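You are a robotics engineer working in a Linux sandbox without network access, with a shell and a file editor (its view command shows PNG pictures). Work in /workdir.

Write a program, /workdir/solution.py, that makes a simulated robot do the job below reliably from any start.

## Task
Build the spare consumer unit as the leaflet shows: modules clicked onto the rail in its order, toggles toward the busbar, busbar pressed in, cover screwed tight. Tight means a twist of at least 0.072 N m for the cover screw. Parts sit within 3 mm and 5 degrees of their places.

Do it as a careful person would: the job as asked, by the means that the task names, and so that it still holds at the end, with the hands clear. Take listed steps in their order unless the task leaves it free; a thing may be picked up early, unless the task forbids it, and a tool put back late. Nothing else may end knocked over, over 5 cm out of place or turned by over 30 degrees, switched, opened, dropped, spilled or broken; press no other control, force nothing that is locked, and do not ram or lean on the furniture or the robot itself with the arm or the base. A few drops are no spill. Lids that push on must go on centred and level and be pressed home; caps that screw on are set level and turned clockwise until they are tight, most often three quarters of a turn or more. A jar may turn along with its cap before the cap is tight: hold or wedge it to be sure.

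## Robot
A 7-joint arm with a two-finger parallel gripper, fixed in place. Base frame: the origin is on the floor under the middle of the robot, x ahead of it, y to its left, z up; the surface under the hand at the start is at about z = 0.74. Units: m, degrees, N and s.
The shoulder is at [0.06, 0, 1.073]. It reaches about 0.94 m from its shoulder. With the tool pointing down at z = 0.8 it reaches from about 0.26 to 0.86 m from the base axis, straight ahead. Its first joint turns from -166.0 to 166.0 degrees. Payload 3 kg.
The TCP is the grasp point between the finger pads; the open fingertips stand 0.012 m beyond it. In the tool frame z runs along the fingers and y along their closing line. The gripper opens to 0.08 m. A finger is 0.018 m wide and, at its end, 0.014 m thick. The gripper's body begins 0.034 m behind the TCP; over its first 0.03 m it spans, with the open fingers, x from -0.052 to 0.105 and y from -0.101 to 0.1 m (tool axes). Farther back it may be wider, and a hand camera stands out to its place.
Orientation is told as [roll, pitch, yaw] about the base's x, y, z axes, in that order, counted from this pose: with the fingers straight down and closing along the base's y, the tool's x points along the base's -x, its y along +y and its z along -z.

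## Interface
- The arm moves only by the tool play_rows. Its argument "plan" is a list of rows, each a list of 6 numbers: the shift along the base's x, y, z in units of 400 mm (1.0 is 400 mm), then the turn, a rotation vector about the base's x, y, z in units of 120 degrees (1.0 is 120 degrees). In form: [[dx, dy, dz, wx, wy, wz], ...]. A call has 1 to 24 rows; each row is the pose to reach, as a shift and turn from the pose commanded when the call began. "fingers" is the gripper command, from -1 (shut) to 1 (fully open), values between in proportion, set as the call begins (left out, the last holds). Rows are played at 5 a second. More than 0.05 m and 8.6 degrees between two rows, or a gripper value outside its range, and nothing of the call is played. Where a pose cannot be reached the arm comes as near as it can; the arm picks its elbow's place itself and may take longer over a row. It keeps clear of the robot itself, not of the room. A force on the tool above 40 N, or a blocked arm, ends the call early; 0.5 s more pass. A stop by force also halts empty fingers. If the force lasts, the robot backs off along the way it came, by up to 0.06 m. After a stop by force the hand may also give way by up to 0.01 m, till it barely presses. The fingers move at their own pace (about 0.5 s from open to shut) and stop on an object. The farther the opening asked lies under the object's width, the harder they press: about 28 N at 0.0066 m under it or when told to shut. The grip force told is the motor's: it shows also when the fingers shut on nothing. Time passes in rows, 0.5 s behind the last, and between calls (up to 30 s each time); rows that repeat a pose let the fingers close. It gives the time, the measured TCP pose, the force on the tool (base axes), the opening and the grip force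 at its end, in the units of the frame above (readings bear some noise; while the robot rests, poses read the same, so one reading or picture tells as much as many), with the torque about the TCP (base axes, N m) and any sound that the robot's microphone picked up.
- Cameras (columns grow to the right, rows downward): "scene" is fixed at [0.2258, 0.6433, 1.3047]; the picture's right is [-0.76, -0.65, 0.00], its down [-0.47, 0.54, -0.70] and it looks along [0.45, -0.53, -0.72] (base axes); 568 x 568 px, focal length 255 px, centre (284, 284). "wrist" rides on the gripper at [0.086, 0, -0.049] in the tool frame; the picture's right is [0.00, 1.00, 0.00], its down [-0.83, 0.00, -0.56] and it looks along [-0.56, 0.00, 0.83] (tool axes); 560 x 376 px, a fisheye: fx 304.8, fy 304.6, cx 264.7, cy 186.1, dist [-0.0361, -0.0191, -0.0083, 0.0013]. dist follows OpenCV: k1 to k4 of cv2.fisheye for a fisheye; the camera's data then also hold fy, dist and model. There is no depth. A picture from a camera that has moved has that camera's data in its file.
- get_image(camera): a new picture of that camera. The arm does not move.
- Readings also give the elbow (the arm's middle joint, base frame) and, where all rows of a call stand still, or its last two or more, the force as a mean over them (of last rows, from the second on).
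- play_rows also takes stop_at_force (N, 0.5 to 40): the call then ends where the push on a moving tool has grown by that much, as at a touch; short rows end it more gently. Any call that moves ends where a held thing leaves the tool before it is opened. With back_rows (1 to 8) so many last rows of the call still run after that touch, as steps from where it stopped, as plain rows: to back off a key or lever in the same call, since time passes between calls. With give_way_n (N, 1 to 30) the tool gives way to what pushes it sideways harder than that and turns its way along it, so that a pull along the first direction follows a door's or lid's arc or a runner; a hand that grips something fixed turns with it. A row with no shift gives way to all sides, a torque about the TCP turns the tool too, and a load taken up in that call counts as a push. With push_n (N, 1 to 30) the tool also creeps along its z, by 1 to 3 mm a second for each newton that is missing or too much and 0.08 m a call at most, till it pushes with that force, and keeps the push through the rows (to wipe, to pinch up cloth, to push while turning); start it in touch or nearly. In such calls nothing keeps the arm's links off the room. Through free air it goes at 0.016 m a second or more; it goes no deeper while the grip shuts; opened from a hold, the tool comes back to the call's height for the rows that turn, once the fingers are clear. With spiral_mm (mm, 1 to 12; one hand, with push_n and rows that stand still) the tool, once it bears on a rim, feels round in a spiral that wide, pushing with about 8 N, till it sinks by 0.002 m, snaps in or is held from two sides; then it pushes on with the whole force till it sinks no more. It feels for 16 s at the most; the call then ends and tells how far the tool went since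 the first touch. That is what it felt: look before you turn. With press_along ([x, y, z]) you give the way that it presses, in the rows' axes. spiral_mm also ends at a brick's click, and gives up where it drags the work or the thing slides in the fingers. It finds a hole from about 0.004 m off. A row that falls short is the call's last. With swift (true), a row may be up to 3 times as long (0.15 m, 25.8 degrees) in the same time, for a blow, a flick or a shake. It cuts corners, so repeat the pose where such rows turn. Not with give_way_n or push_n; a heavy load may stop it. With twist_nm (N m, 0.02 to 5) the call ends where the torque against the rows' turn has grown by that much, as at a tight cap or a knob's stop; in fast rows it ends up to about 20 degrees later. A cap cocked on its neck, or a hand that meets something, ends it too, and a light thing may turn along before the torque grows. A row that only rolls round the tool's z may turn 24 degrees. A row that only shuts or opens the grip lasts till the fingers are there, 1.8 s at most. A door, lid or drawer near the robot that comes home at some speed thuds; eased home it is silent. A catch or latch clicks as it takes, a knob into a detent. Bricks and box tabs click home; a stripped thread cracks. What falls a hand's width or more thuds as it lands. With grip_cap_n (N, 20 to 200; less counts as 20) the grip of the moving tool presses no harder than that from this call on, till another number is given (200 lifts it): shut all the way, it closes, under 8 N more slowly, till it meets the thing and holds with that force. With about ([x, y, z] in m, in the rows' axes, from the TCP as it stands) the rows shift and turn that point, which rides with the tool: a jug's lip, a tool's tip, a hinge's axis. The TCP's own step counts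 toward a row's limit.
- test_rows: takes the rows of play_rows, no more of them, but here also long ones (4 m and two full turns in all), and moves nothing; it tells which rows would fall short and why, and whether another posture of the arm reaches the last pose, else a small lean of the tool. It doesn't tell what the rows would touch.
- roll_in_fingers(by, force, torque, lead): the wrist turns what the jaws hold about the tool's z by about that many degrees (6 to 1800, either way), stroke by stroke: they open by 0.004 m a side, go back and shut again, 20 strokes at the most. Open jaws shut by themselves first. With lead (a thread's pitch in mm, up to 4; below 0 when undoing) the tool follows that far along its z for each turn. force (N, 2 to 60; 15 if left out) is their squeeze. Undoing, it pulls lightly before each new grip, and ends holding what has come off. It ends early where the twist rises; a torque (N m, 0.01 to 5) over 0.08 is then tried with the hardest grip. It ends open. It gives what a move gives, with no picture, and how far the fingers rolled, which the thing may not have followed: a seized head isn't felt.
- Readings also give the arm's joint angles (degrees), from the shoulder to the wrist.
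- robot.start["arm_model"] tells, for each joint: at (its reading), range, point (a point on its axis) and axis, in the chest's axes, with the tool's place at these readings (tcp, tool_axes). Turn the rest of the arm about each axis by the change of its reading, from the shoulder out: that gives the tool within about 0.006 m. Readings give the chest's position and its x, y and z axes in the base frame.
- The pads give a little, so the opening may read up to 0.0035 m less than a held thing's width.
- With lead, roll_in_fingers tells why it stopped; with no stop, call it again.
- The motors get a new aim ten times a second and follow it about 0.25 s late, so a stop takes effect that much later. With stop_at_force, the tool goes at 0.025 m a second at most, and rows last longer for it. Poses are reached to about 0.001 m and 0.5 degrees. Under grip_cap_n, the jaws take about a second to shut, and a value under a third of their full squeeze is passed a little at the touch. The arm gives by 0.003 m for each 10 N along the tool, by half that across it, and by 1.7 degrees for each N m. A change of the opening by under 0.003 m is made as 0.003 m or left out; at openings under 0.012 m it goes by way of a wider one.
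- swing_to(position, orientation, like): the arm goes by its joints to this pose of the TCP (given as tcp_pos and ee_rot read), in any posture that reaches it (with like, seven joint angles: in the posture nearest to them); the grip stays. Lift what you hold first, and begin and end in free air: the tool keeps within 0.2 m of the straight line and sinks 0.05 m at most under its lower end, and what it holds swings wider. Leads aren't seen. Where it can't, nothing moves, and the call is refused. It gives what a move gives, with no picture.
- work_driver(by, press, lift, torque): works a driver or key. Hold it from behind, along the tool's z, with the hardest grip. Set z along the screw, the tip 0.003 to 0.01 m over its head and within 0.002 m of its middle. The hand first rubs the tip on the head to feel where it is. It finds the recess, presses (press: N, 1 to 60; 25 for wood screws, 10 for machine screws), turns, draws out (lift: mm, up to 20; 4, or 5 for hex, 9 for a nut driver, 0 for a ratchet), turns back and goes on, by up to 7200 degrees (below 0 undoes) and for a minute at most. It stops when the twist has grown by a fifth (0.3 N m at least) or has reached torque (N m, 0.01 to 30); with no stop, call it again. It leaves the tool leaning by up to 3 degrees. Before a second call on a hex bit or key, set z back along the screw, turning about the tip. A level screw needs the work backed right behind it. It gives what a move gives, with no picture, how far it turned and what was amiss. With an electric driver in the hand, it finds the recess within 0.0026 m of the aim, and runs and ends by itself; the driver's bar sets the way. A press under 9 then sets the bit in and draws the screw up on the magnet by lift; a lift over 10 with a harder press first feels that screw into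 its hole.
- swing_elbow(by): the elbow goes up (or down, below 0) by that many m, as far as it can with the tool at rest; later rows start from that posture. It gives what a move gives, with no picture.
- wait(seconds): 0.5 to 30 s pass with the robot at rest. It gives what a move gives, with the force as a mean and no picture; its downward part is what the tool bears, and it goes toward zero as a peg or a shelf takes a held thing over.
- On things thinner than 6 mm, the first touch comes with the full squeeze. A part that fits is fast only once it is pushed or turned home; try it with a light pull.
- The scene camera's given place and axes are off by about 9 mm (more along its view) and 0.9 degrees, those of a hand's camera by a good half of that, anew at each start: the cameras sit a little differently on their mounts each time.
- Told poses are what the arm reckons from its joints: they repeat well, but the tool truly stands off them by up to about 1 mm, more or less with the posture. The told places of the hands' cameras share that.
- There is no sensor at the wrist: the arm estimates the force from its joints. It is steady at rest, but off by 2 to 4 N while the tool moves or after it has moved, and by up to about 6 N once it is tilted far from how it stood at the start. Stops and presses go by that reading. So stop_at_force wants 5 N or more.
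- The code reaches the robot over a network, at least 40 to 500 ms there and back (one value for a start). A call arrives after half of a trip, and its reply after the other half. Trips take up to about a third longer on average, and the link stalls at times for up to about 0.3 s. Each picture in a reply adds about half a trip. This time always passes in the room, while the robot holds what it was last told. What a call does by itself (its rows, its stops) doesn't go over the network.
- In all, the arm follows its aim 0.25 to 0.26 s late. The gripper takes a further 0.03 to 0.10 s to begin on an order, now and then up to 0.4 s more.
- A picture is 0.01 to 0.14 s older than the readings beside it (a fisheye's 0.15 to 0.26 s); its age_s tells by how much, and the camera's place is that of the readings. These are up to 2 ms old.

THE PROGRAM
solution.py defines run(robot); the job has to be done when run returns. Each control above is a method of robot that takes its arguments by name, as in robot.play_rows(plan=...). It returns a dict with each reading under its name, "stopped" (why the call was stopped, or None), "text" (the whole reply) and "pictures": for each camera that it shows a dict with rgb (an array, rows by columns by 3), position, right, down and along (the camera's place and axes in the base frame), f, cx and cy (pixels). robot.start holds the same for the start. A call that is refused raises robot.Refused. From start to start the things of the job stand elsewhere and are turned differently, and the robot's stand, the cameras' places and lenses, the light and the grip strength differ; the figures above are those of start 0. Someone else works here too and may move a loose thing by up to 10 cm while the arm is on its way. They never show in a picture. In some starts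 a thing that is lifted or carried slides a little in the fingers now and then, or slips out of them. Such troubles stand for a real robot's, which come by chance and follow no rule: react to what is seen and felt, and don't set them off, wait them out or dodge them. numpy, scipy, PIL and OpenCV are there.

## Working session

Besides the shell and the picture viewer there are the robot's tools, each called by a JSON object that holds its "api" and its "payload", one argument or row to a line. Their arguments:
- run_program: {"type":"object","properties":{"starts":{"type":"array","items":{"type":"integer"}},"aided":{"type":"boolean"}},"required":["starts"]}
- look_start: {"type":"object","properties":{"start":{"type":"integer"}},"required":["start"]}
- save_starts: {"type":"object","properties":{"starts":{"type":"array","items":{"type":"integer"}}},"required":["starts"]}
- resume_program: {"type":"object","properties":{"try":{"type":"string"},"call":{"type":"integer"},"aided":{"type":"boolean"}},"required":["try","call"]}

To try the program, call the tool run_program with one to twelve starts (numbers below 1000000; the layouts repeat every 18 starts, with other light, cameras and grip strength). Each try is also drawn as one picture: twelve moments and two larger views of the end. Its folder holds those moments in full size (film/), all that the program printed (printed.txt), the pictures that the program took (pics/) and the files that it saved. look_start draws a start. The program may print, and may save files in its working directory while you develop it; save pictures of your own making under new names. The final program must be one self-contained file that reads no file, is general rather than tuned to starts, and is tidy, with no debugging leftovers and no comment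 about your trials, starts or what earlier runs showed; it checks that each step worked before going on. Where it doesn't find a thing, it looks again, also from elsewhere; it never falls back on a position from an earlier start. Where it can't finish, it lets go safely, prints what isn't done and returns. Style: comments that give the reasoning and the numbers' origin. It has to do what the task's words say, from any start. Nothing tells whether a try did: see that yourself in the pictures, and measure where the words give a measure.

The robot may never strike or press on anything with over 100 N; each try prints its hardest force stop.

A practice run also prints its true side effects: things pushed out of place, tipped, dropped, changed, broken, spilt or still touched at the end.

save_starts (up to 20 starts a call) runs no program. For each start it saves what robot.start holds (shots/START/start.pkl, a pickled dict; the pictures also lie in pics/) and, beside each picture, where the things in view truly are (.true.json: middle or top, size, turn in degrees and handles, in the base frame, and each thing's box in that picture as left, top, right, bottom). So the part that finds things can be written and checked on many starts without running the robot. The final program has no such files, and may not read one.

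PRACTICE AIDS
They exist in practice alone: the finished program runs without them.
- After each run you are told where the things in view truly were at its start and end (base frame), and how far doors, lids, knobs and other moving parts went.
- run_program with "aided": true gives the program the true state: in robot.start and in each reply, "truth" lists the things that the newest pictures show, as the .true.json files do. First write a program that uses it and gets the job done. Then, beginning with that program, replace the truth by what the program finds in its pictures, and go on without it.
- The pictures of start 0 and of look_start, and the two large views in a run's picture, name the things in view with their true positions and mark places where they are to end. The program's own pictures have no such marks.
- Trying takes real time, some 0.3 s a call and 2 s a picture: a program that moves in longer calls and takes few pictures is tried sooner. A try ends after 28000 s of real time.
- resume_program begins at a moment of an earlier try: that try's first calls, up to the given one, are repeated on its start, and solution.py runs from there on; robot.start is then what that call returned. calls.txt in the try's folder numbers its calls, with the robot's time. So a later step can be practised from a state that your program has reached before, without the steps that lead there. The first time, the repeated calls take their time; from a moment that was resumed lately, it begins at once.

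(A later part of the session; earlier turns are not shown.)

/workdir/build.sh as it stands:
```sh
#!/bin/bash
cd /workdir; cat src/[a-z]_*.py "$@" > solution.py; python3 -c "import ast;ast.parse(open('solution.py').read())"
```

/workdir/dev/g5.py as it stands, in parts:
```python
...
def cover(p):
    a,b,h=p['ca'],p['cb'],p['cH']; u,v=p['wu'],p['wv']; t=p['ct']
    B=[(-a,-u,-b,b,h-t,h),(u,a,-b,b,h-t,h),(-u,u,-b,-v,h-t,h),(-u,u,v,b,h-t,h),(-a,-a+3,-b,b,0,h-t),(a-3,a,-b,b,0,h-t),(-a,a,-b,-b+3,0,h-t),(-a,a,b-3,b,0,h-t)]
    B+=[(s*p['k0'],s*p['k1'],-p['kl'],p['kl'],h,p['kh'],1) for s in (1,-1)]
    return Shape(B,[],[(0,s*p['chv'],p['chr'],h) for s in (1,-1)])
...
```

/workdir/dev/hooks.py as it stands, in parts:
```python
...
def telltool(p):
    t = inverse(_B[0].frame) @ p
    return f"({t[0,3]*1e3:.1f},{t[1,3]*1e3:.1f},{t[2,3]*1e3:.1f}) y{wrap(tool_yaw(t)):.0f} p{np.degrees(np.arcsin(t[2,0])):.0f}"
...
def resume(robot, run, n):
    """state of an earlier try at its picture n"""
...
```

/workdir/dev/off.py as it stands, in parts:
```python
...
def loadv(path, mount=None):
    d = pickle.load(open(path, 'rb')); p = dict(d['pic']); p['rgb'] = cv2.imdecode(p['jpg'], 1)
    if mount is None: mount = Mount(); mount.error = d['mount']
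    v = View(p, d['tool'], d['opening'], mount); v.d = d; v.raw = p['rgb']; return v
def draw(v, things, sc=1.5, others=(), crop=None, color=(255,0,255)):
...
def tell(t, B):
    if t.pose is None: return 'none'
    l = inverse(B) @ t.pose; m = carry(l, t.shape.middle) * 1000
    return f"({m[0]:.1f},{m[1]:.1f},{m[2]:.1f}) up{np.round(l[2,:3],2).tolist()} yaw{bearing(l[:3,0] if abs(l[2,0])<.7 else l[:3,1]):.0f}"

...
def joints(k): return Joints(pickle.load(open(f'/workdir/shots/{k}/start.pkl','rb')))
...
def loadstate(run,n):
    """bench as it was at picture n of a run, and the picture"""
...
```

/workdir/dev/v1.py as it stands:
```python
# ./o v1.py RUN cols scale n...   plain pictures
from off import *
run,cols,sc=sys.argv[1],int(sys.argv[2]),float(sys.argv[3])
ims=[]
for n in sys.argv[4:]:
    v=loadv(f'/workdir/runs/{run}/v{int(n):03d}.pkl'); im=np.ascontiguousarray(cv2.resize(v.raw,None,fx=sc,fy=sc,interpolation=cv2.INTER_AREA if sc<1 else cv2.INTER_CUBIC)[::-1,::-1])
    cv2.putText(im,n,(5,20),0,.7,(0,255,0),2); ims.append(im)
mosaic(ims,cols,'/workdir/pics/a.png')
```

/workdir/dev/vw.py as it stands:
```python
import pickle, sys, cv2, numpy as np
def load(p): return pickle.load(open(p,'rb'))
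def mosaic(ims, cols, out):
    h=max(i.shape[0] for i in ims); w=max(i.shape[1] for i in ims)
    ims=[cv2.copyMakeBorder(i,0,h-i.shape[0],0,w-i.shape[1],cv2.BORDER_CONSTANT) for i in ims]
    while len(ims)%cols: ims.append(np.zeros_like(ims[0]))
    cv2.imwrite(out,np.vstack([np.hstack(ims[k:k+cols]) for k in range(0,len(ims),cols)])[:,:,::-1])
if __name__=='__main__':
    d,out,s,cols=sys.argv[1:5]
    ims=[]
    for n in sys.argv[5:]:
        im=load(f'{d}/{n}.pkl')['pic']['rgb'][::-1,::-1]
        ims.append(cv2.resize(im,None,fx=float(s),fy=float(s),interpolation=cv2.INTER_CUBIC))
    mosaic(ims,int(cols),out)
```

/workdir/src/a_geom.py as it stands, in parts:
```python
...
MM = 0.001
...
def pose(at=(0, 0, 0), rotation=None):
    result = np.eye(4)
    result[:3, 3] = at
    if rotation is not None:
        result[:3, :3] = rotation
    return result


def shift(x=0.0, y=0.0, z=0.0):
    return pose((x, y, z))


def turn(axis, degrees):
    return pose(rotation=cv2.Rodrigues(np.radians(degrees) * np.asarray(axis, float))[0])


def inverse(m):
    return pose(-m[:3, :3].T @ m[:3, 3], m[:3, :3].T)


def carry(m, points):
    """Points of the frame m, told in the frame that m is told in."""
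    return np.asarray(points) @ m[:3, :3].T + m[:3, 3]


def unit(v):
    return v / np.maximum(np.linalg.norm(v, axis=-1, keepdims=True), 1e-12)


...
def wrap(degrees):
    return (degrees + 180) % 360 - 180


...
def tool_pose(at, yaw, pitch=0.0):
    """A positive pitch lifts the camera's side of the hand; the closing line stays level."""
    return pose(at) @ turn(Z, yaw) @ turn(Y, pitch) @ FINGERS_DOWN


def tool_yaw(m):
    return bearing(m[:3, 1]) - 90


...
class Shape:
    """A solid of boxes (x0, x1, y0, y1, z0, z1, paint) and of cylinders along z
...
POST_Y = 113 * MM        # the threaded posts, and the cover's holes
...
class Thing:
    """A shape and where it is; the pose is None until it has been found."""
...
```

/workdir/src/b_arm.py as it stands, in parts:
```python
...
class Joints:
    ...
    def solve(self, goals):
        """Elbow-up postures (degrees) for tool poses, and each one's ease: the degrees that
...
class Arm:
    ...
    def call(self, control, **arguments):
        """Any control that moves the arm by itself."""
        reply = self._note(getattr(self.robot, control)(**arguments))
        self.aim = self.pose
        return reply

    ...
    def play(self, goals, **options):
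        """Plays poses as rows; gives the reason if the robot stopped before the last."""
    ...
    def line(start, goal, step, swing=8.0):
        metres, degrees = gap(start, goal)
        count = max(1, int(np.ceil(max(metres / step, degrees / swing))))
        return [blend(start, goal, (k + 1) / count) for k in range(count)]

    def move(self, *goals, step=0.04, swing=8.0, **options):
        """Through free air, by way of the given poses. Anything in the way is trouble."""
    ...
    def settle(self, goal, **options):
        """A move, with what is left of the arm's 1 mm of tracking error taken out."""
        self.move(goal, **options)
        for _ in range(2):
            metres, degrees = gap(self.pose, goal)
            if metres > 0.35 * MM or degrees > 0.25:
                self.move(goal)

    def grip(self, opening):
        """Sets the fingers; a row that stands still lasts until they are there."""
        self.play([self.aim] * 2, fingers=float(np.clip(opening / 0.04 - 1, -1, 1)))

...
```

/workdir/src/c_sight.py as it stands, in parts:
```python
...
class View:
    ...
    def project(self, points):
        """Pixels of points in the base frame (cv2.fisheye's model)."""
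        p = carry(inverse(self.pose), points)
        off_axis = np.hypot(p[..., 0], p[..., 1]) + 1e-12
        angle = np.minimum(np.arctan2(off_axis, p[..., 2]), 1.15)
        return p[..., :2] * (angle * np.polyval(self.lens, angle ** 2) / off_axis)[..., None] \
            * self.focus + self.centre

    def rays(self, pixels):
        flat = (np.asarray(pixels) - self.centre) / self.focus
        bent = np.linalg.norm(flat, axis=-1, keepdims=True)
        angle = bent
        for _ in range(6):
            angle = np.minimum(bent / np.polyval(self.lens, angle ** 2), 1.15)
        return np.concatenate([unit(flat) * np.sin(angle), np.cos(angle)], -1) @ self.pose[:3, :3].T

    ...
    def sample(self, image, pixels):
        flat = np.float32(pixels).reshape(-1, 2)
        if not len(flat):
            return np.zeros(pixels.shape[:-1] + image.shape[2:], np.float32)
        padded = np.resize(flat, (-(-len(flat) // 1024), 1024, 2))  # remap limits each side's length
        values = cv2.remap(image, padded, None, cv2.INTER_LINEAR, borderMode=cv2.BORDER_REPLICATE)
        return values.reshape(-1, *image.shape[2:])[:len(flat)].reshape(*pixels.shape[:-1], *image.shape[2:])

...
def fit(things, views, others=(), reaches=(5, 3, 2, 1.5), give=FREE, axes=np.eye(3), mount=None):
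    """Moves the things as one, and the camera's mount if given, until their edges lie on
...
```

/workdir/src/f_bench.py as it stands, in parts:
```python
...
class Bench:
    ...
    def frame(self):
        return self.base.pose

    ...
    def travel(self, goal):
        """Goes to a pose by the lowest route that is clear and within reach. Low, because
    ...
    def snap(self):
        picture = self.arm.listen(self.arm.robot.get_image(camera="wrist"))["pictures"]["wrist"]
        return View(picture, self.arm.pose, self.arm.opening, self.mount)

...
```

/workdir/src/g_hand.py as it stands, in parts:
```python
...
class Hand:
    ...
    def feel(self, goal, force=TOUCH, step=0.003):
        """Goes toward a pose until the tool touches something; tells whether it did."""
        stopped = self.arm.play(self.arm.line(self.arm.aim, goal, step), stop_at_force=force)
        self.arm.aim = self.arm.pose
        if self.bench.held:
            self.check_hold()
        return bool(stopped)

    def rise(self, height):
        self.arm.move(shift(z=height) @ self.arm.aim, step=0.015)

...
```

View /workdir/pics/a.png

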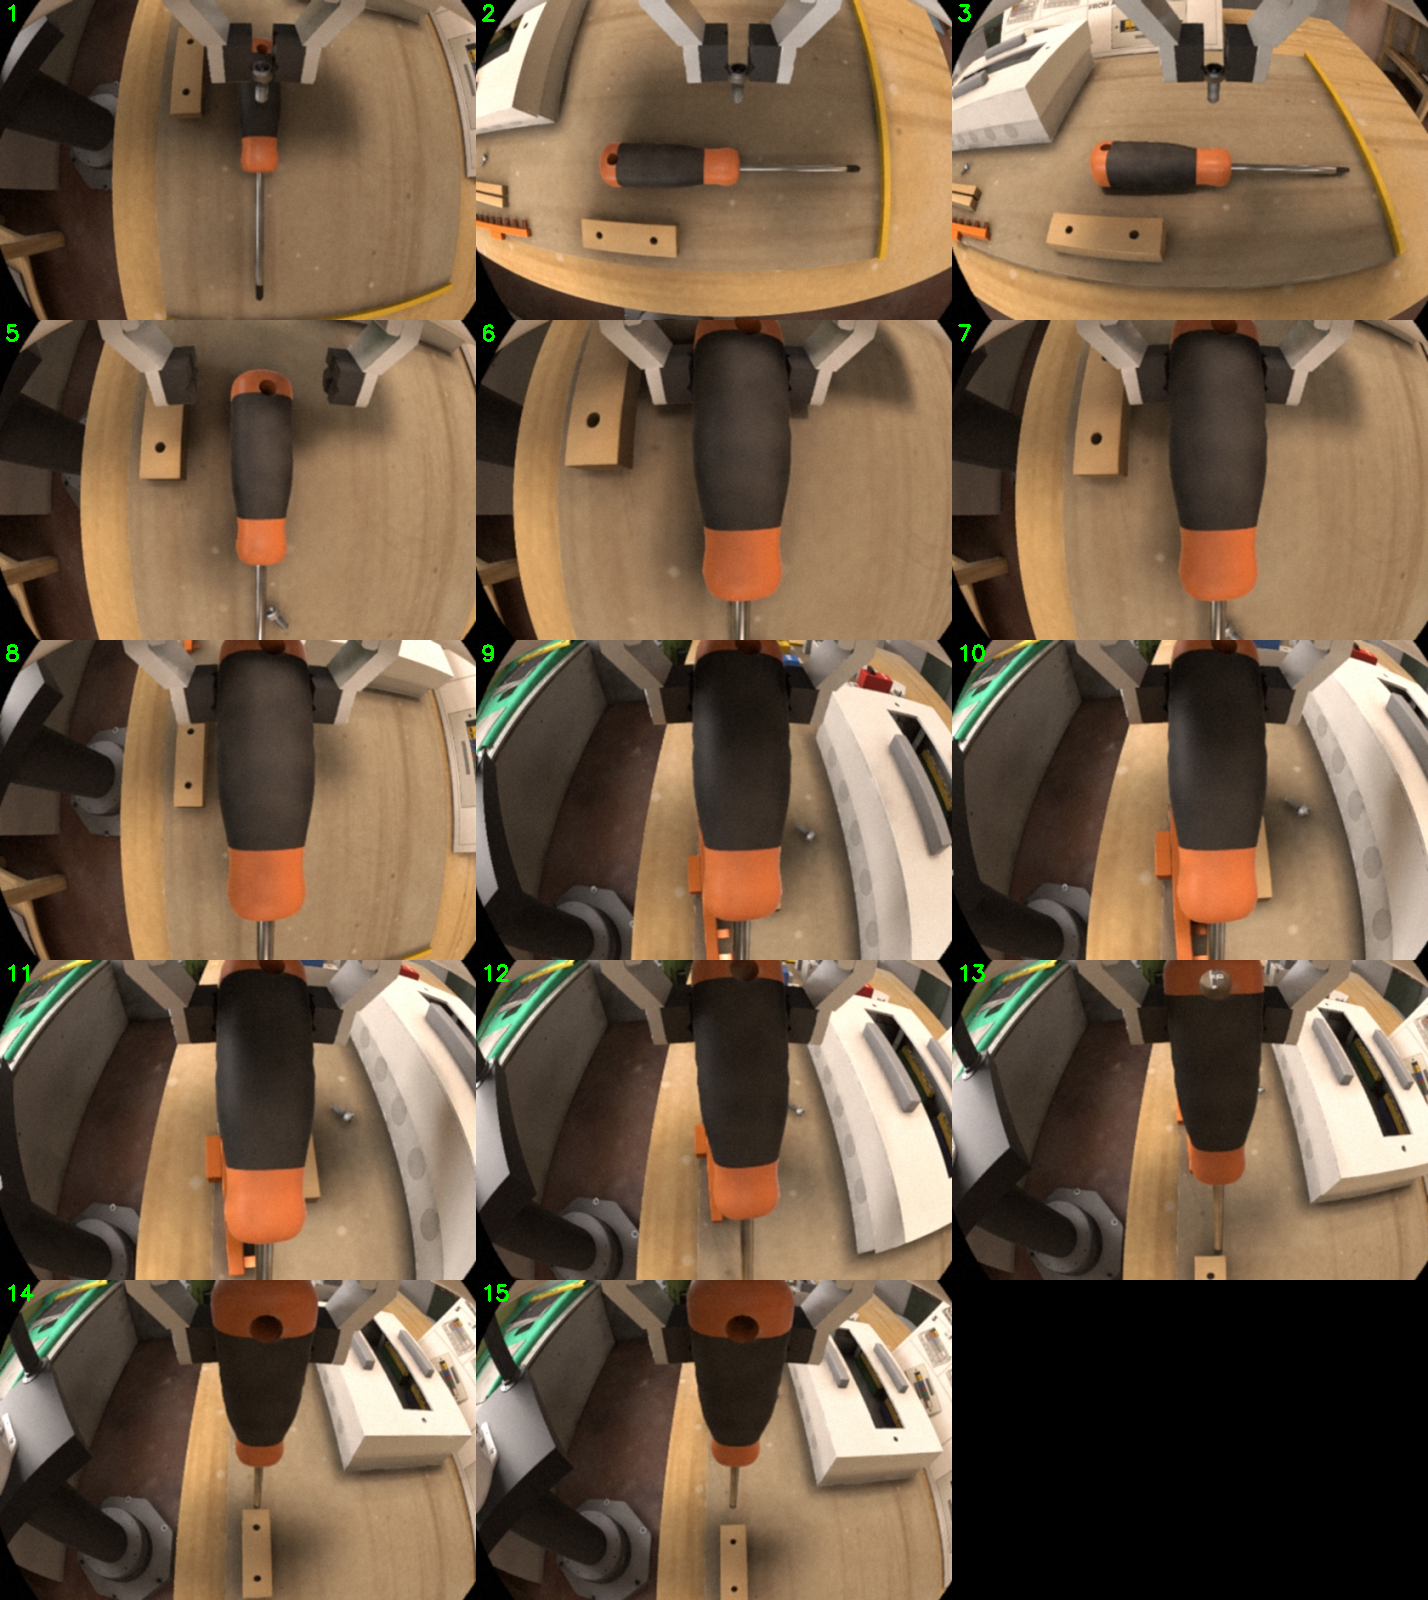

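View /workdir/runs/021_start9/film.png

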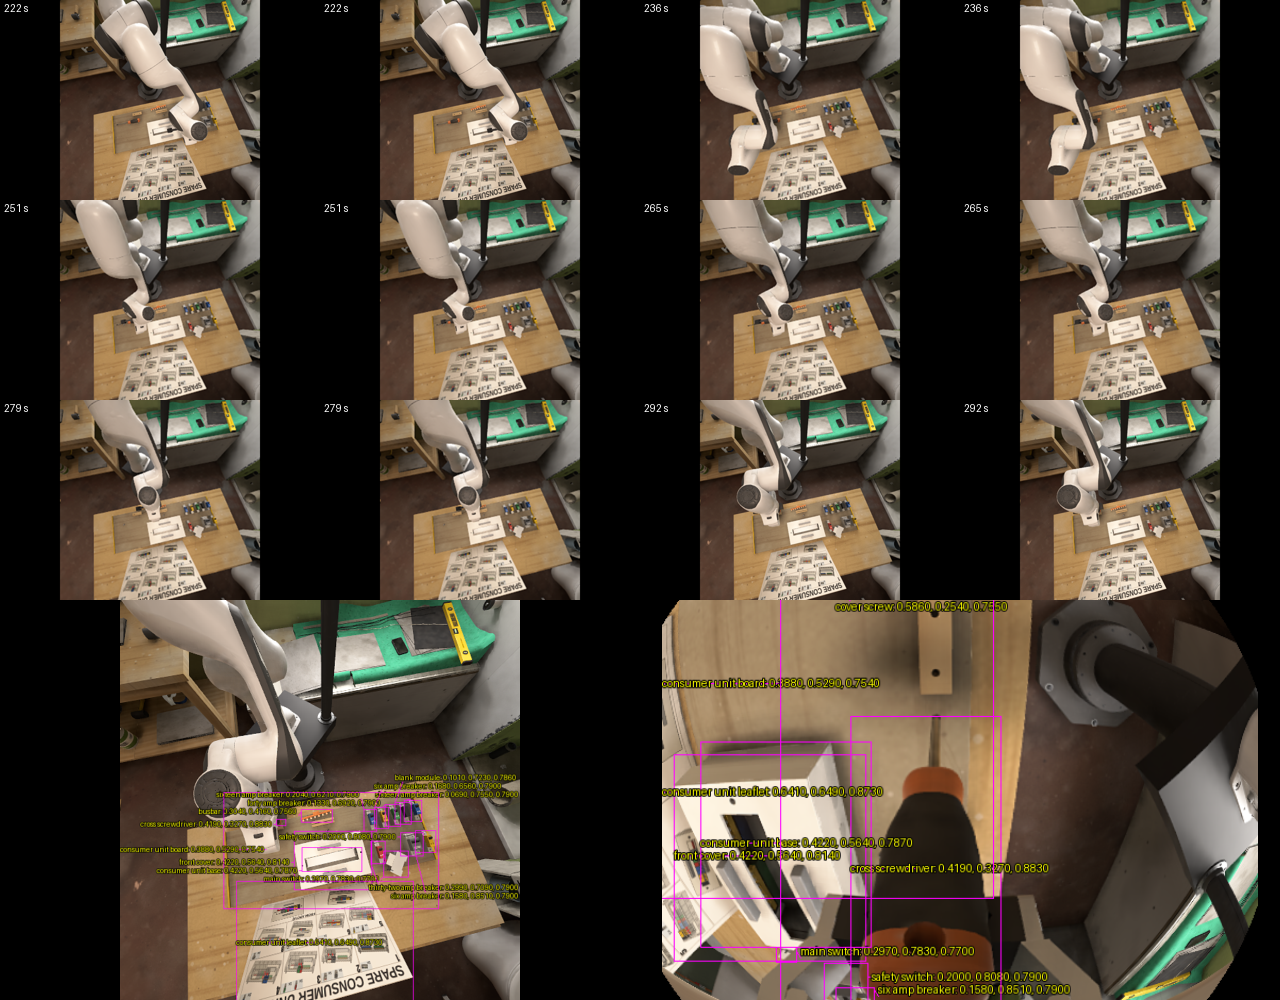

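```bash
cd /workdir; export OMP_NUM_THREADS=1; sed -n 124,131p runs/014_start9/calls.txt; sed -n 125,135p runs/015_start9/calls.txt | cut -c1-80; sed -n 149,153p runs/015_start9/calls.txt; cat > dev/d4.py <<'E'
from off import *
b,_=loadstate('021_start9',1); print(b.frame[:3,3])
ims=[]
for n in (2,1,3):
    v=loadv(f'/workdir/runs/021_start9/v{n:03d}.pkl',b.mount)
    s=6
    ys=np.arange(-410,-180,1/s); xs=np.arange(-140,-90,1/s)
    # plane through the axis, perpendicular to the line of sight
    eye=carry(inverse(b.frame),v.pose[:3,3]); A=np.array([-0.115,0,0.0135]); t=unit((eye-A)*(1,0,1)); u=np.cross(Y,t)
    P=A+ys[None,:,None]*MM*Y+(xs+115)[:,None,None]*MM*u
    im=v.sample(v.raw,v.project(carry(b.frame,P))).copy()
    for y in range(-410,-180,10): cv2.line(im,(int((y+410)*s),0),(int((y+410)*s),15),(0,255,0),1); cv2.putText(im,str(-y),(int((y+410)*s)-12,28),0,.4,(0,255,0),1)
    for x in range(-20,21,5):
        for y in range(-410,-180,5): cv2.circle(im,(int((y+410)*s),int((x+25)*s)),1,(0,255,255),-1)
    ims.append(im)
mosaic(ims,1,'/workdir/pics/a.png')
E
./o d4.py
```

```text
124 220.1 s get_image
125 221.7 s play_rows
126 222.1 s get_image
127 224.9 s play_rows
128 225.3 s get_image
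129 243.9 s roll_in_fingers
130 244.3 s get_image
131 270.9 s roll_in_fingers
125 221.6 s play_rows
126 221.9 s get_image
127 224.8 s play_rows
128 227.0 s play_rows
129 228.5 s play_rows
130 230.4 s play_rows
131 232.5 s play_rows
132 233.8 s play_rows
133 235.1 s play_rows
134 235.4 s get_image
135 238.7 s play_rows
149 281.9 s play_rows
150 282.3 s get_image
151 285.3 s play_rows
152 289.4 s play_rows
153 292.2 s play_rows
[0.42319009 0.56417284 0.75372388]
```

View /workdir/pics/a.png

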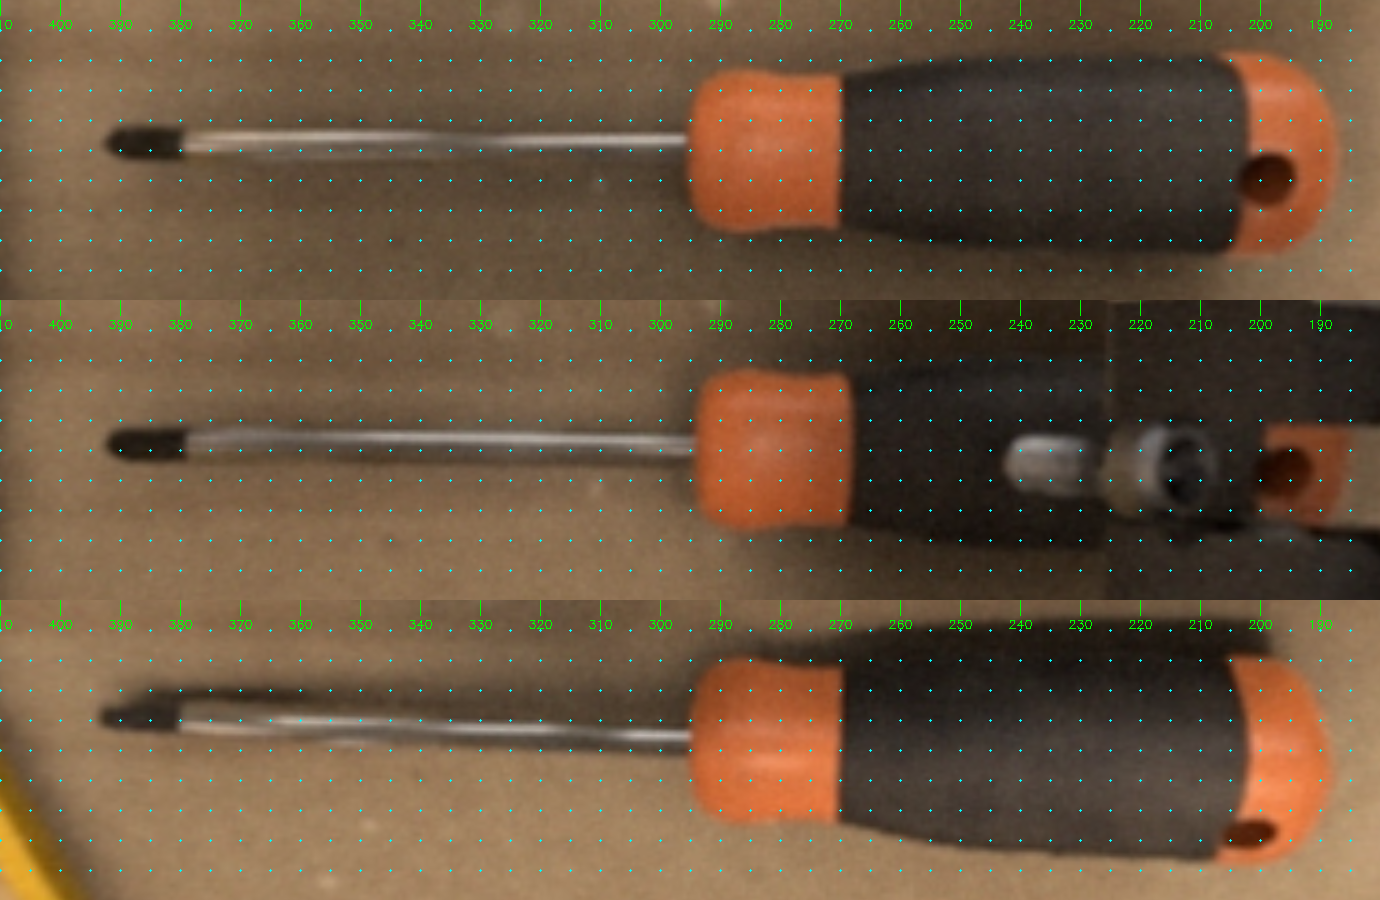

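```bash
cd /workdir; export OMP_NUM_THREADS=1; cat > dev/d5.py <<'E'
from off import *
b,_=loadstate('021_start9',1)
V={n:loadv(f'/workdir/runs/021_start9/v{n:03d}.pkl',b.mount) for n in range(1,16)}
def tri(obs):
    A=np.zeros((3,3)); r=np.zeros(3)
    for v,p in obs:
        d=v.rays(p); e=v.pose[:3,3]; M=np.eye(3)-np.outer(d,d); A+=M; r+=M@e
    return carry(inverse(b.frame),np.linalg.solve(A,r))*1e3
def px(n,x,y):
    v=V[n]; eye=carry(inverse(b.frame),v.pose[:3,3]); A=np.array([-0.115,0,0.0135]); t=unit((eye-A)*(1,0,1)); u=np.cross(Y,t)
    return v, v.project(carry(b.frame,A+(x/6-410)*MM*Y+(y/6-25)*MM*u))
print('tip',tri([px(2,105,143),px(1,107,144),px(3,100,118)]))
print('tipband',tri([px(2,184,144),px(1,187,144),px(3,181,120)]))
print('neck',tri([px(2,765,151),px(1,770,150),px(3,765,140)]))
print('butt',tri([px(2,1220,153),px(3,1220,158)]))
D=Shape(cylinders=[(0,0,2.7,1,13,'black'),(0,0,2.7,13,103,'steel'),(0,0,13.1,105,128,'orange'),(0,0,14.4,128,140,'black'),(0,0,16.2,140,192,'black'),(0,0,16.2,192,199,'orange')],step=2,rests=(86,))
t=Thing('d',D,b.frame@shift(-.116,-.397,.003)@turn(X,-86))
print(fit([t],[V[n] for n in (1,2,3,4,5)],(),(5,4,3,2,1.5,1.5)),tell(t,b.frame),(inverse(b.frame)@t.pose)[:3,3]*1e3)
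ims=[draw(V[n],[t],sc=2,crop=10) for n in (2,3,4,5)]
mosaic(ims,2,'/workdir/pics/a.png')
E
./o d5.py
```

```text
tip [-115.81974043 -396.48996262    5.91324506]
tipband [-115.75776313 -382.43556858    6.43259296]
neck [-114.8614281  -282.14434861   10.9307562 ]
butt [-114.61790585 -207.18104894   15.09068725]
0.39010356731875717 (-114.8,-297.2,7.8) up[0.0, -1.0, 0.09] yaw-0 [-115.05735021 -396.82646489   -1.25909619]
```

View /workdir/pics/a.png

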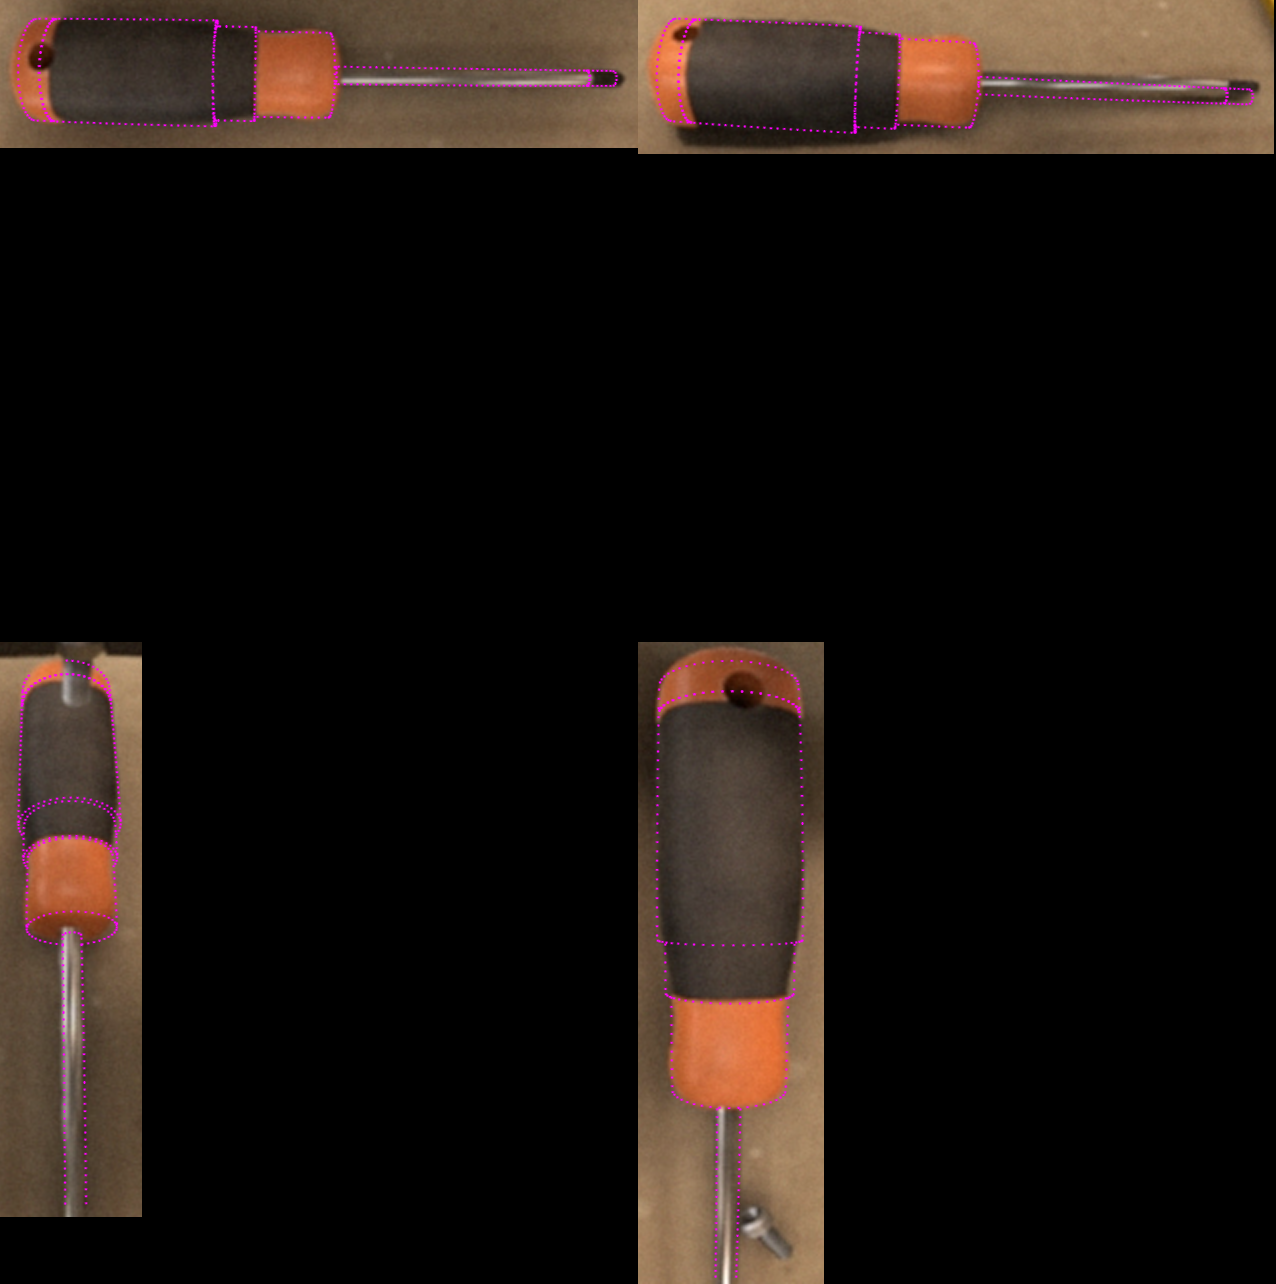

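```bash
cd /workdir; export OMP_NUM_THREADS=1; cat > dev/t9.py <<'E'


def run(robot):
    arm, b, hand = resume(robot, '013_start9', 29)
    b.cover.pose = b.frame @ b.cover.place; b.cover.mounted = True
    print('w', arm.opening)
    if arm.opening < 0.01: arm.grip(0.014)
    arm.move(shift(z=0.08) @ arm.aim, step=0.02)
    arm.grip(0.05)
    tool = b.frame @ tool_pose((-0.115, -0.215, 0.015), 90, 30)
    b.travel(shift(z=0.05) @ tool)
    print('feel', hand.feel(tool, 8, 0.005)); arm.settle(tool)
    arm.grip(0); print('w', arm.opening, arm.reply['finger_force'])
    arm.move(shift(z=0.12) @ tool, step=0.015)
    T = np.array([-0.1698, -0.1677, 0.006]); L = 0.182
    def on_arc(phi, back=0.0): return b.frame @ tool_pose(T + L * np.array([0, np.sin(np.radians(phi)), np.cos(np.radians(phi))]) + back * Y, 90)
    arm.move(shift(z=0.04) @ on_arc(60, 0.012), step=0.02)
    arm.move(on_arc(60, 0.012), step=0.01)
    print(arm.play([on_arc(phi) for phi in (*range(60, -1, -3), 0, 0)]), arm.opening)
    arm.move(b.frame @ shift(y=0.01, z=0.1) @ inverse(b.frame) @ arm.aim, step=0.02); b.snap()
    def at(x, y, z): return b.frame @ tool_pose((x, y, z + L), 0)
    arm.move(at(-0.03, POST_Y, 0.11))
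    arm.settle(at(-0.03, POST_Y, 0.082)); b.snap()
    print('touch', hand.feel(at(-0.03, POST_Y, 0.06), 5, 0.002), telltool(arm.pose), arm.force); b.snap()
    L = (inverse(b.frame) @ arm.pose)[2, 3] - 0.072
    hand.rise(0.02)
    arm.settle(at(0, POST_Y, 0.072 + 0.009 + 0.005)); b.snap()
    r = arm.call('work_driver', by=720, press=10, lift=4, torque=0.1); print(r['text']); print({k: v for k, v in r.items() if k not in ('text', 'pictures')}); b.snap()
    print(telltool(arm.pose), L)
E
./build.sh dev/hooks.py dev/t9.py
```

```text
(no output)
```

{"api": "resume_program", "payload": {
  "try": "015_start9",
  "call": 134
}}

```text
start 9: the program ran to its end; ended at 342 s after 29 calls; force stops 0; side effects: cu driver is still touched; picture: runs/022_start9/film.png
truly, at the start (base frame, m): front cover middle [0.634, 0.368, 0.778], turned -45.0 degrees; main switch middle [0.297, 0.783, 0.77], turned 60.0 degrees; safety switch middle [0.2, 0.808, 0.79], turned -45.0 degrees; forty amp breaker middle [0.133, 0.692, 0.79], turned -45.0 degrees; thirty-two amp breaker middle [0.299, 0.709, 0.79], turned -45.0 degrees; sixteen amp breaker middle [0.069, 0.755, 0.79], turned -45.0 degrees; sixteen amp breaker middle [0.204, 0.621, 0.79], turned -45.0 degrees; six amp breaker middle [0.168, 0.656, 0.79], turned -45.0 degrees; six amp breaker middle [0.158, 0.851, 0.79], turned -45.0 degrees; blank module middle [0.101, 0.723, 0.786], turned -45.0 degrees; busbar middle [0.304, 0.416, 0.756], turned -40.0 degrees; cover screw middle [0.335, 0.496, 0.756], turned 176.0 degrees; cross screwdriver middle [0.55, 0.274, 0.767], turned -45.0 degrees; consumer unit board middle [0.388, 0.529, 0.754], turned -45.0 degrees; consumer unit base middle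 [0.423, 0.564, 0.787], turned -45.0 degrees
truly, at the end (base frame, m): front cover middle [0.423, 0.563, 0.814], turned 135.0 degrees; main switch middle [0.297, 0.783, 0.77], turned 64.0 degrees; safety switch middle [0.2, 0.808, 0.79], turned -45.0 degrees; forty amp breaker middle [0.133, 0.692, 0.79], turned -45.0 degrees; thirty-two amp breaker middle [0.299, 0.709, 0.79], turned -45.0 degrees; sixteen amp breaker middle [0.204, 0.621, 0.79], turned -45.0 degrees; six amp breaker middle [0.168, 0.656, 0.79], turned -45.0 degrees; six amp breaker middle [0.158, 0.851, 0.79], turned -45.0 degrees; blank module middle [0.101, 0.723, 0.786], turned -45.0 degrees; busbar middle [0.304, 0.416, 0.756], turned -40.0 degrees; cover screw middle [0.335, 0.495, 0.755], turned -130.0 degrees; cover screw middle [0.343, 0.644, 0.823], turned 163.0 degrees; cross screwdriver middle [0.335, 0.644, 0.933], turned 137.0 degrees; consumer unit base middle [0.423, 0.564, 0.787], turned -45.0 degrees; consumer unit board middle [0.388, 0.529, 0.754], turned -45.0 degrees; consumer unit leaflet middle [0.641, 0.649, 0.873], turned -45.0 degrees
w 0.0136
feel False
w 0.0328 37.2
None 0.0316
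touch True (-30.3,112.5,254.6) y0 p0 [1.2 1.7 1.9]
clock: 340.8
tcp_pos: [0.3423, 0.6422, 1.0139]
ee_rot: [0.3, -0.2, -12.0]
force: [0.4, 0.3, 1.9]
ft_torque: [0.24, -0.19, 0.07]
gripper_width: 0.0313
finger_force: 36.9
joint angles: [61.3, 30.0, 6.4, 84.8, -3.7, 65.1, 80.3]
elbow: [0.1622, 0.2049, 1.3061]
chest position: [0.0, 0.0001, 1.0729]
chest axes: [[1.0, 0.0, 0.0], [0.0, 1.0, 0.0], [0.0, 0.0, 1.0]]
turned: 719.0
{'stopped': None, 'clock': 340.8, 'tcp_pos': [0.3423, 0.6422, 1.0139], 'ee_rot': [0.3, -0.2, -12.0], 'force': [0.4, 0.3, 1.9], 'ft_torque': [0.24, -0.19, 0.07], 'gripper_width': 0.0313, 'finger_force': 36.9, 'joint angles': [61.3, 30.0, 6.4, 84.8, -3.7, 65.1, 80.3], 'elbow': [0.1622, 0.2049, 1.3061], 'chest position': [0.0, 0.0001, 1.0729], 'chest axes': [[1.0, 0.0, 0.0], [0.0, 1.0, 0.0], [0.0, 0.0, 1.0]], 'turned': 719.0}
(-2.0,112.4,260.2) y-57 p-0 0.18257612873279955
```

```bash
cd /workdir; export OMP_NUM_THREADS=1; tail -5 runs/022_start9/calls.txt; ./o v1.py 022_start9 3 0.85 1 2 3 4 5; cat > dev/t10.py <<'E'


def run(robot):
    arm, b, hand = resume(robot, '013_start9', 29)
    L = 0.1826
    def show(r): print(telltool(arm.pose), r['clock'], r['stopped'], r['ft_torque'], r['force'], r['text'].split('1.0]]')[-1].replace('\n', ' / '))
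    for k in range(4):
        arm.move(shift(z=0.004) @ arm.pose)
        r = arm.call('work_driver', by=7200, press=10, lift=4, torque=0.1); show(r); b.snap()
        if 'twist' in r['text'] or r['stopped']: break
E
./build.sh dev/hooks.py dev/t10.py
```

```text
159 282.3 s play_rows
160 283.7 s play_rows
161 284.1 s get_image
162 340.8 s work_driver
163 341.1 s get_image
```

View /workdir/pics/a.png

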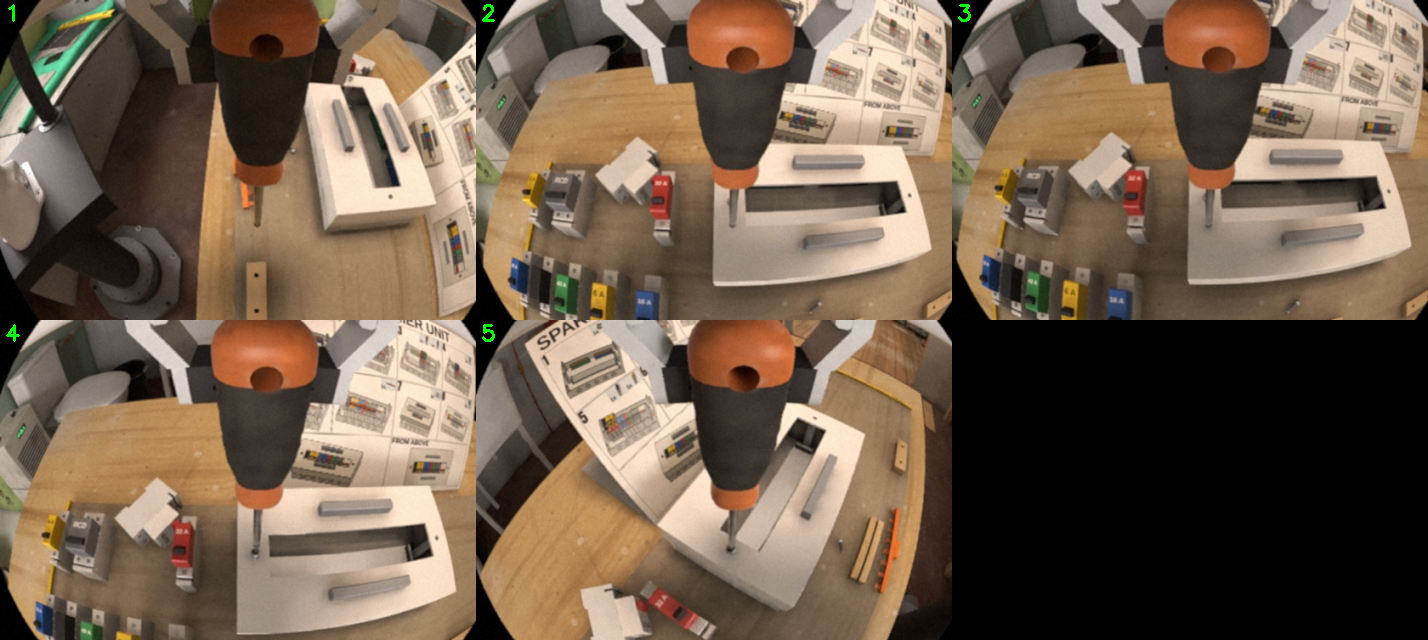

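{"api": "resume_program", "payload": {
  "try": "022_start9",
  "call": 163
}}

```text
start 9: the program ran to its end; ended at 381 s after 3 calls; force stops 0; side effects: cu driver is still touched; picture: runs/023_start9/film.png
truly, at the start (base frame, m): front cover middle [0.634, 0.368, 0.778], turned -45.0 degrees; main switch middle [0.297, 0.783, 0.77], turned 60.0 degrees; safety switch middle [0.2, 0.808, 0.79], turned -45.0 degrees; forty amp breaker middle [0.133, 0.692, 0.79], turned -45.0 degrees; thirty-two amp breaker middle [0.299, 0.709, 0.79], turned -45.0 degrees; sixteen amp breaker middle [0.069, 0.755, 0.79], turned -45.0 degrees; sixteen amp breaker middle [0.204, 0.621, 0.79], turned -45.0 degrees; six amp breaker middle [0.168, 0.656, 0.79], turned -45.0 degrees; six amp breaker middle [0.158, 0.851, 0.79], turned -45.0 degrees; blank module middle [0.101, 0.723, 0.786], turned -45.0 degrees; busbar middle [0.304, 0.416, 0.756], turned -40.0 degrees; cover screw middle [0.335, 0.496, 0.756], turned 176.0 degrees; cross screwdriver middle [0.55, 0.274, 0.767], turned -45.0 degrees; consumer unit board middle [0.388, 0.529, 0.754], turned -45.0 degrees; consumer unit base middle [0.423, 0.564, 0.787], turned -45.0 degrees
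truly, at the end (base frame, m): front cover middle [0.423, 0.563, 0.814], turned 135.0 degrees; main switch middle [0.297, 0.783, 0.77], turned 63.0 degrees; safety switch middle [0.2, 0.808, 0.79], turned -45.0 degrees; forty amp breaker middle [0.133, 0.692, 0.79], turned -45.0 degrees; thirty-two amp breaker middle [0.299, 0.709, 0.79], turned -45.0 degrees; sixteen amp breaker middle [0.07, 0.755, 0.79], turned -45.0 degrees; sixteen amp breaker middle [0.204, 0.621, 0.79], turned -45.0 degrees; six amp breaker middle [0.168, 0.656, 0.79], turned -45.0 degrees; six amp breaker middle [0.158, 0.851, 0.79], turned -45.0 degrees; blank module middle [0.101, 0.723, 0.786], turned -45.0 degrees; busbar middle [0.304, 0.416, 0.756], turned -40.0 degrees; cover screw middle [0.335, 0.495, 0.755], turned -130.0 degrees; cover screw middle [0.343, 0.644, 0.824], turned -85.0 degrees; cross screwdriver middle [0.336, 0.643, 0.927], turned 180.0 degrees; consumer unit base middle [0.423, 0.564, 0.787], turned -45.0 degrees; consumer unit board middle [0.388, 0.529, 0.754], turned -45.0 degrees
(-3.7,121.8,258.6) y73 p-1 380.3 the bit has found no recess [-0.15, -0.05, 0.1] [1.0, 1.7, -0.9]  / turned: 0.0 / stopped: the bit has found no recess
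```

```bash
cd /workdir; export OMP_NUM_THREADS=1; cat > dev/v2.py <<'E'
# ./o v2.py cols RUN:n ...   crops round the driver's tip
from off import *
ims=[]
for a in sys.argv[2:]:
    run,n=a.split(':'); v=loadv(glob.glob(f'/workdir/runs/{run}_*/v{int(n):03d}.pkl')[0])
    c=v.project(carry(v.tool,(0,0,0.1826))); s=7; x0,y0=int(c[0])-30,int(c[1])-15
    im=cv2.resize(v.raw[y0:y0+75,x0:x0+60],None,fx=s,fy=s,interpolation=cv2.INTER_CUBIC)
    for z in (.1826,.17,.15,.13):
        u=(v.project(carry(v.tool,(0,0,z)))-(x0,y0)+.5)*s; cv2.circle(im,(int(u[0]),int(u[1])),3,(255,0,255),-1)
    u=(v.project(carry(v.d['base'],(0,.113,.072)))-(x0,y0)+.5)*s; cv2.circle(im,(int(u[0]),int(u[1])),3,(0,255,0),-1)
    im=np.ascontiguousarray(im[::-1,::-1]); cv2.putText(im,a,(5,20),0,.7,(0,255,0),2); ims.append(im)
mosaic(ims,int(sys.argv[1]),'/workdir/pics/a.png')
E
./o v2.py 3 022:1 022:2 022:3 022:4 022:5 023:1; ls runs/023_start9/film
```

```text
00_235s.png
01_248s.png
02_248s.png
03_264s.png
04_264s.png
05_279s.png
06_279s.png
07_315s.png
08_315s.png
09_380s.png
10_380s.png
11_381s.png
```

View /workdir/pics/a.png

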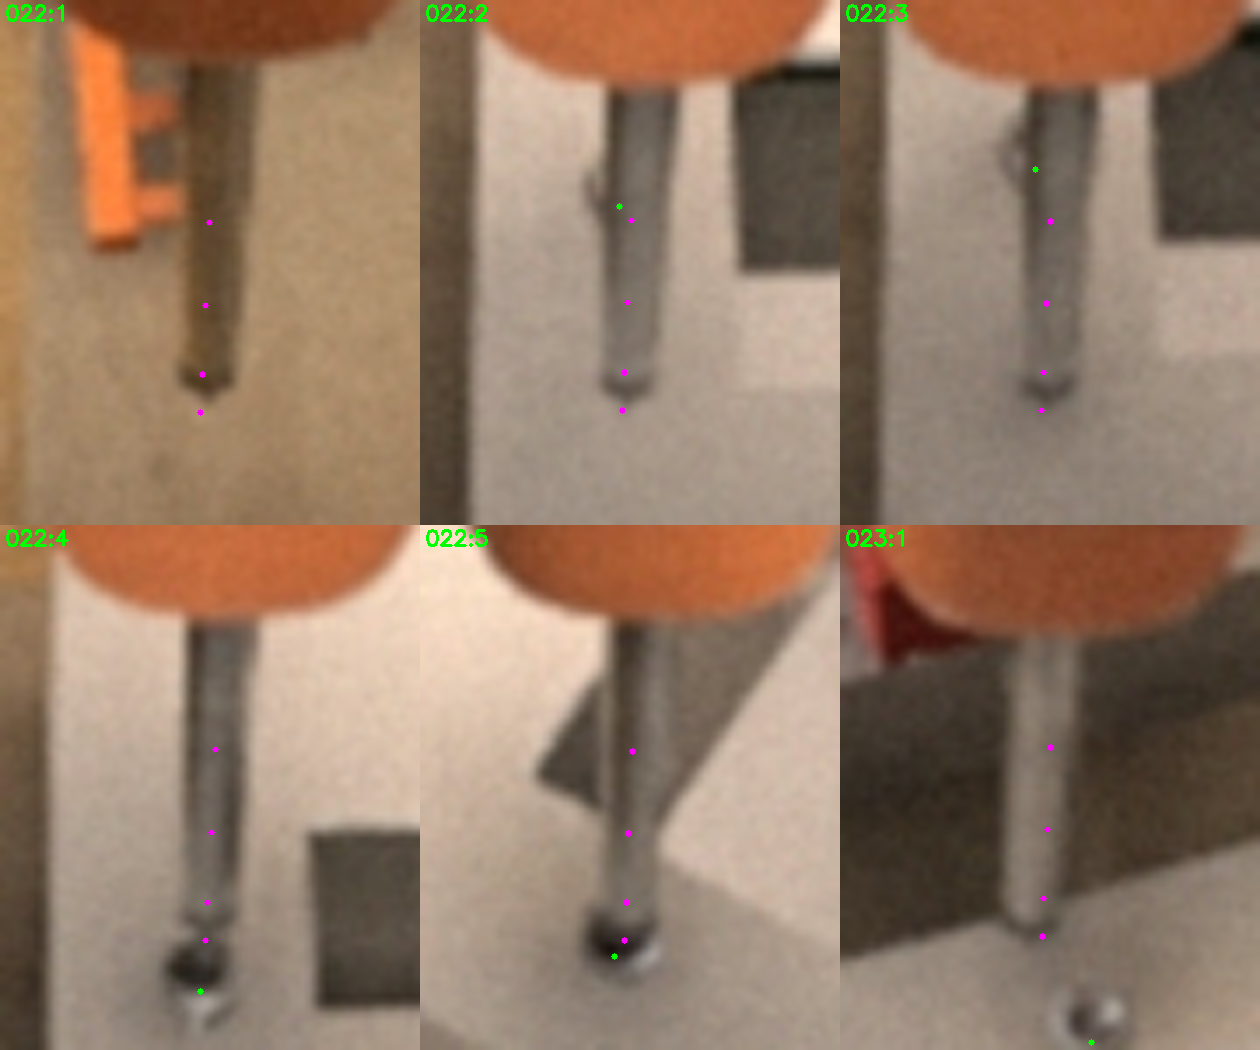

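```bash
cd /workdir; export OMP_NUM_THREADS=1; cat > dev/t10.py <<'E'


def run(robot):
    arm, b, hand = resume(robot, '013_start9', 29)
    tip = np.array([-0.0012, 0, 0.1826])
    def at(z, yaw): return b.frame @ tool_pose((0, POST_Y, z), yaw) @ pose(-tip)
    def tipz(): return round(carry(inverse(b.frame) @ arm.pose, tip)[2] * 1e3, 2)
    def tipxy(): return (carry(inverse(b.frame) @ arm.pose, tip)[:2] * 1e3).round(1)
    mid = arm.reply['joint angles'][6] - arm.joints.limits[6].mean()
    hi, lo = mid + 135, mid - 135
    print('q7', arm.reply['joint angles'][6], hi, lo)
    z = 0.0805
    arm.move(*[at(z + 0.006, a) for a in np.linspace(0, hi, 8)], swing=8)
    for k in range(11):
        arm.settle(at(z + 0.003, hi))
        hand.feel(at(z - 0.006, hi), 5, 0.002); z0 = tipz(); t0 = arm.reply['clock']
        here = carry(inverse(b.frame) @ arm.pose, tip)[2]
        s = arm.play([at(here, hi)] * 3 + [at(here, a) for a in np.arange(hi - 15, lo - 1, -15)], push_n=10, twist_nm=0.25)
        arm.aim = arm.pose
        print(k, z0, tipz(), tipxy(), s, round(wrap(tool_yaw(arm.pose) - b.heading)), arm.reply['ft_torque'], arm.force, arm.opening, round(arm.reply['clock'] - t0, 1), arm.reply.get('heard'))
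        if k % 3 == 0: b.snap()
        if s: break
        z = tipz() * MM + 0.003
        arm.move(at(z + 0.003, lo), step=0.003)
        arm.move(*[at(z + 0.003, a) for a in np.arange(lo + 18, hi + 1, 18)], swing=20)
    b.snap()
E
./build.sh dev/hooks.py dev/t10.py
```

```text
(no output)
```

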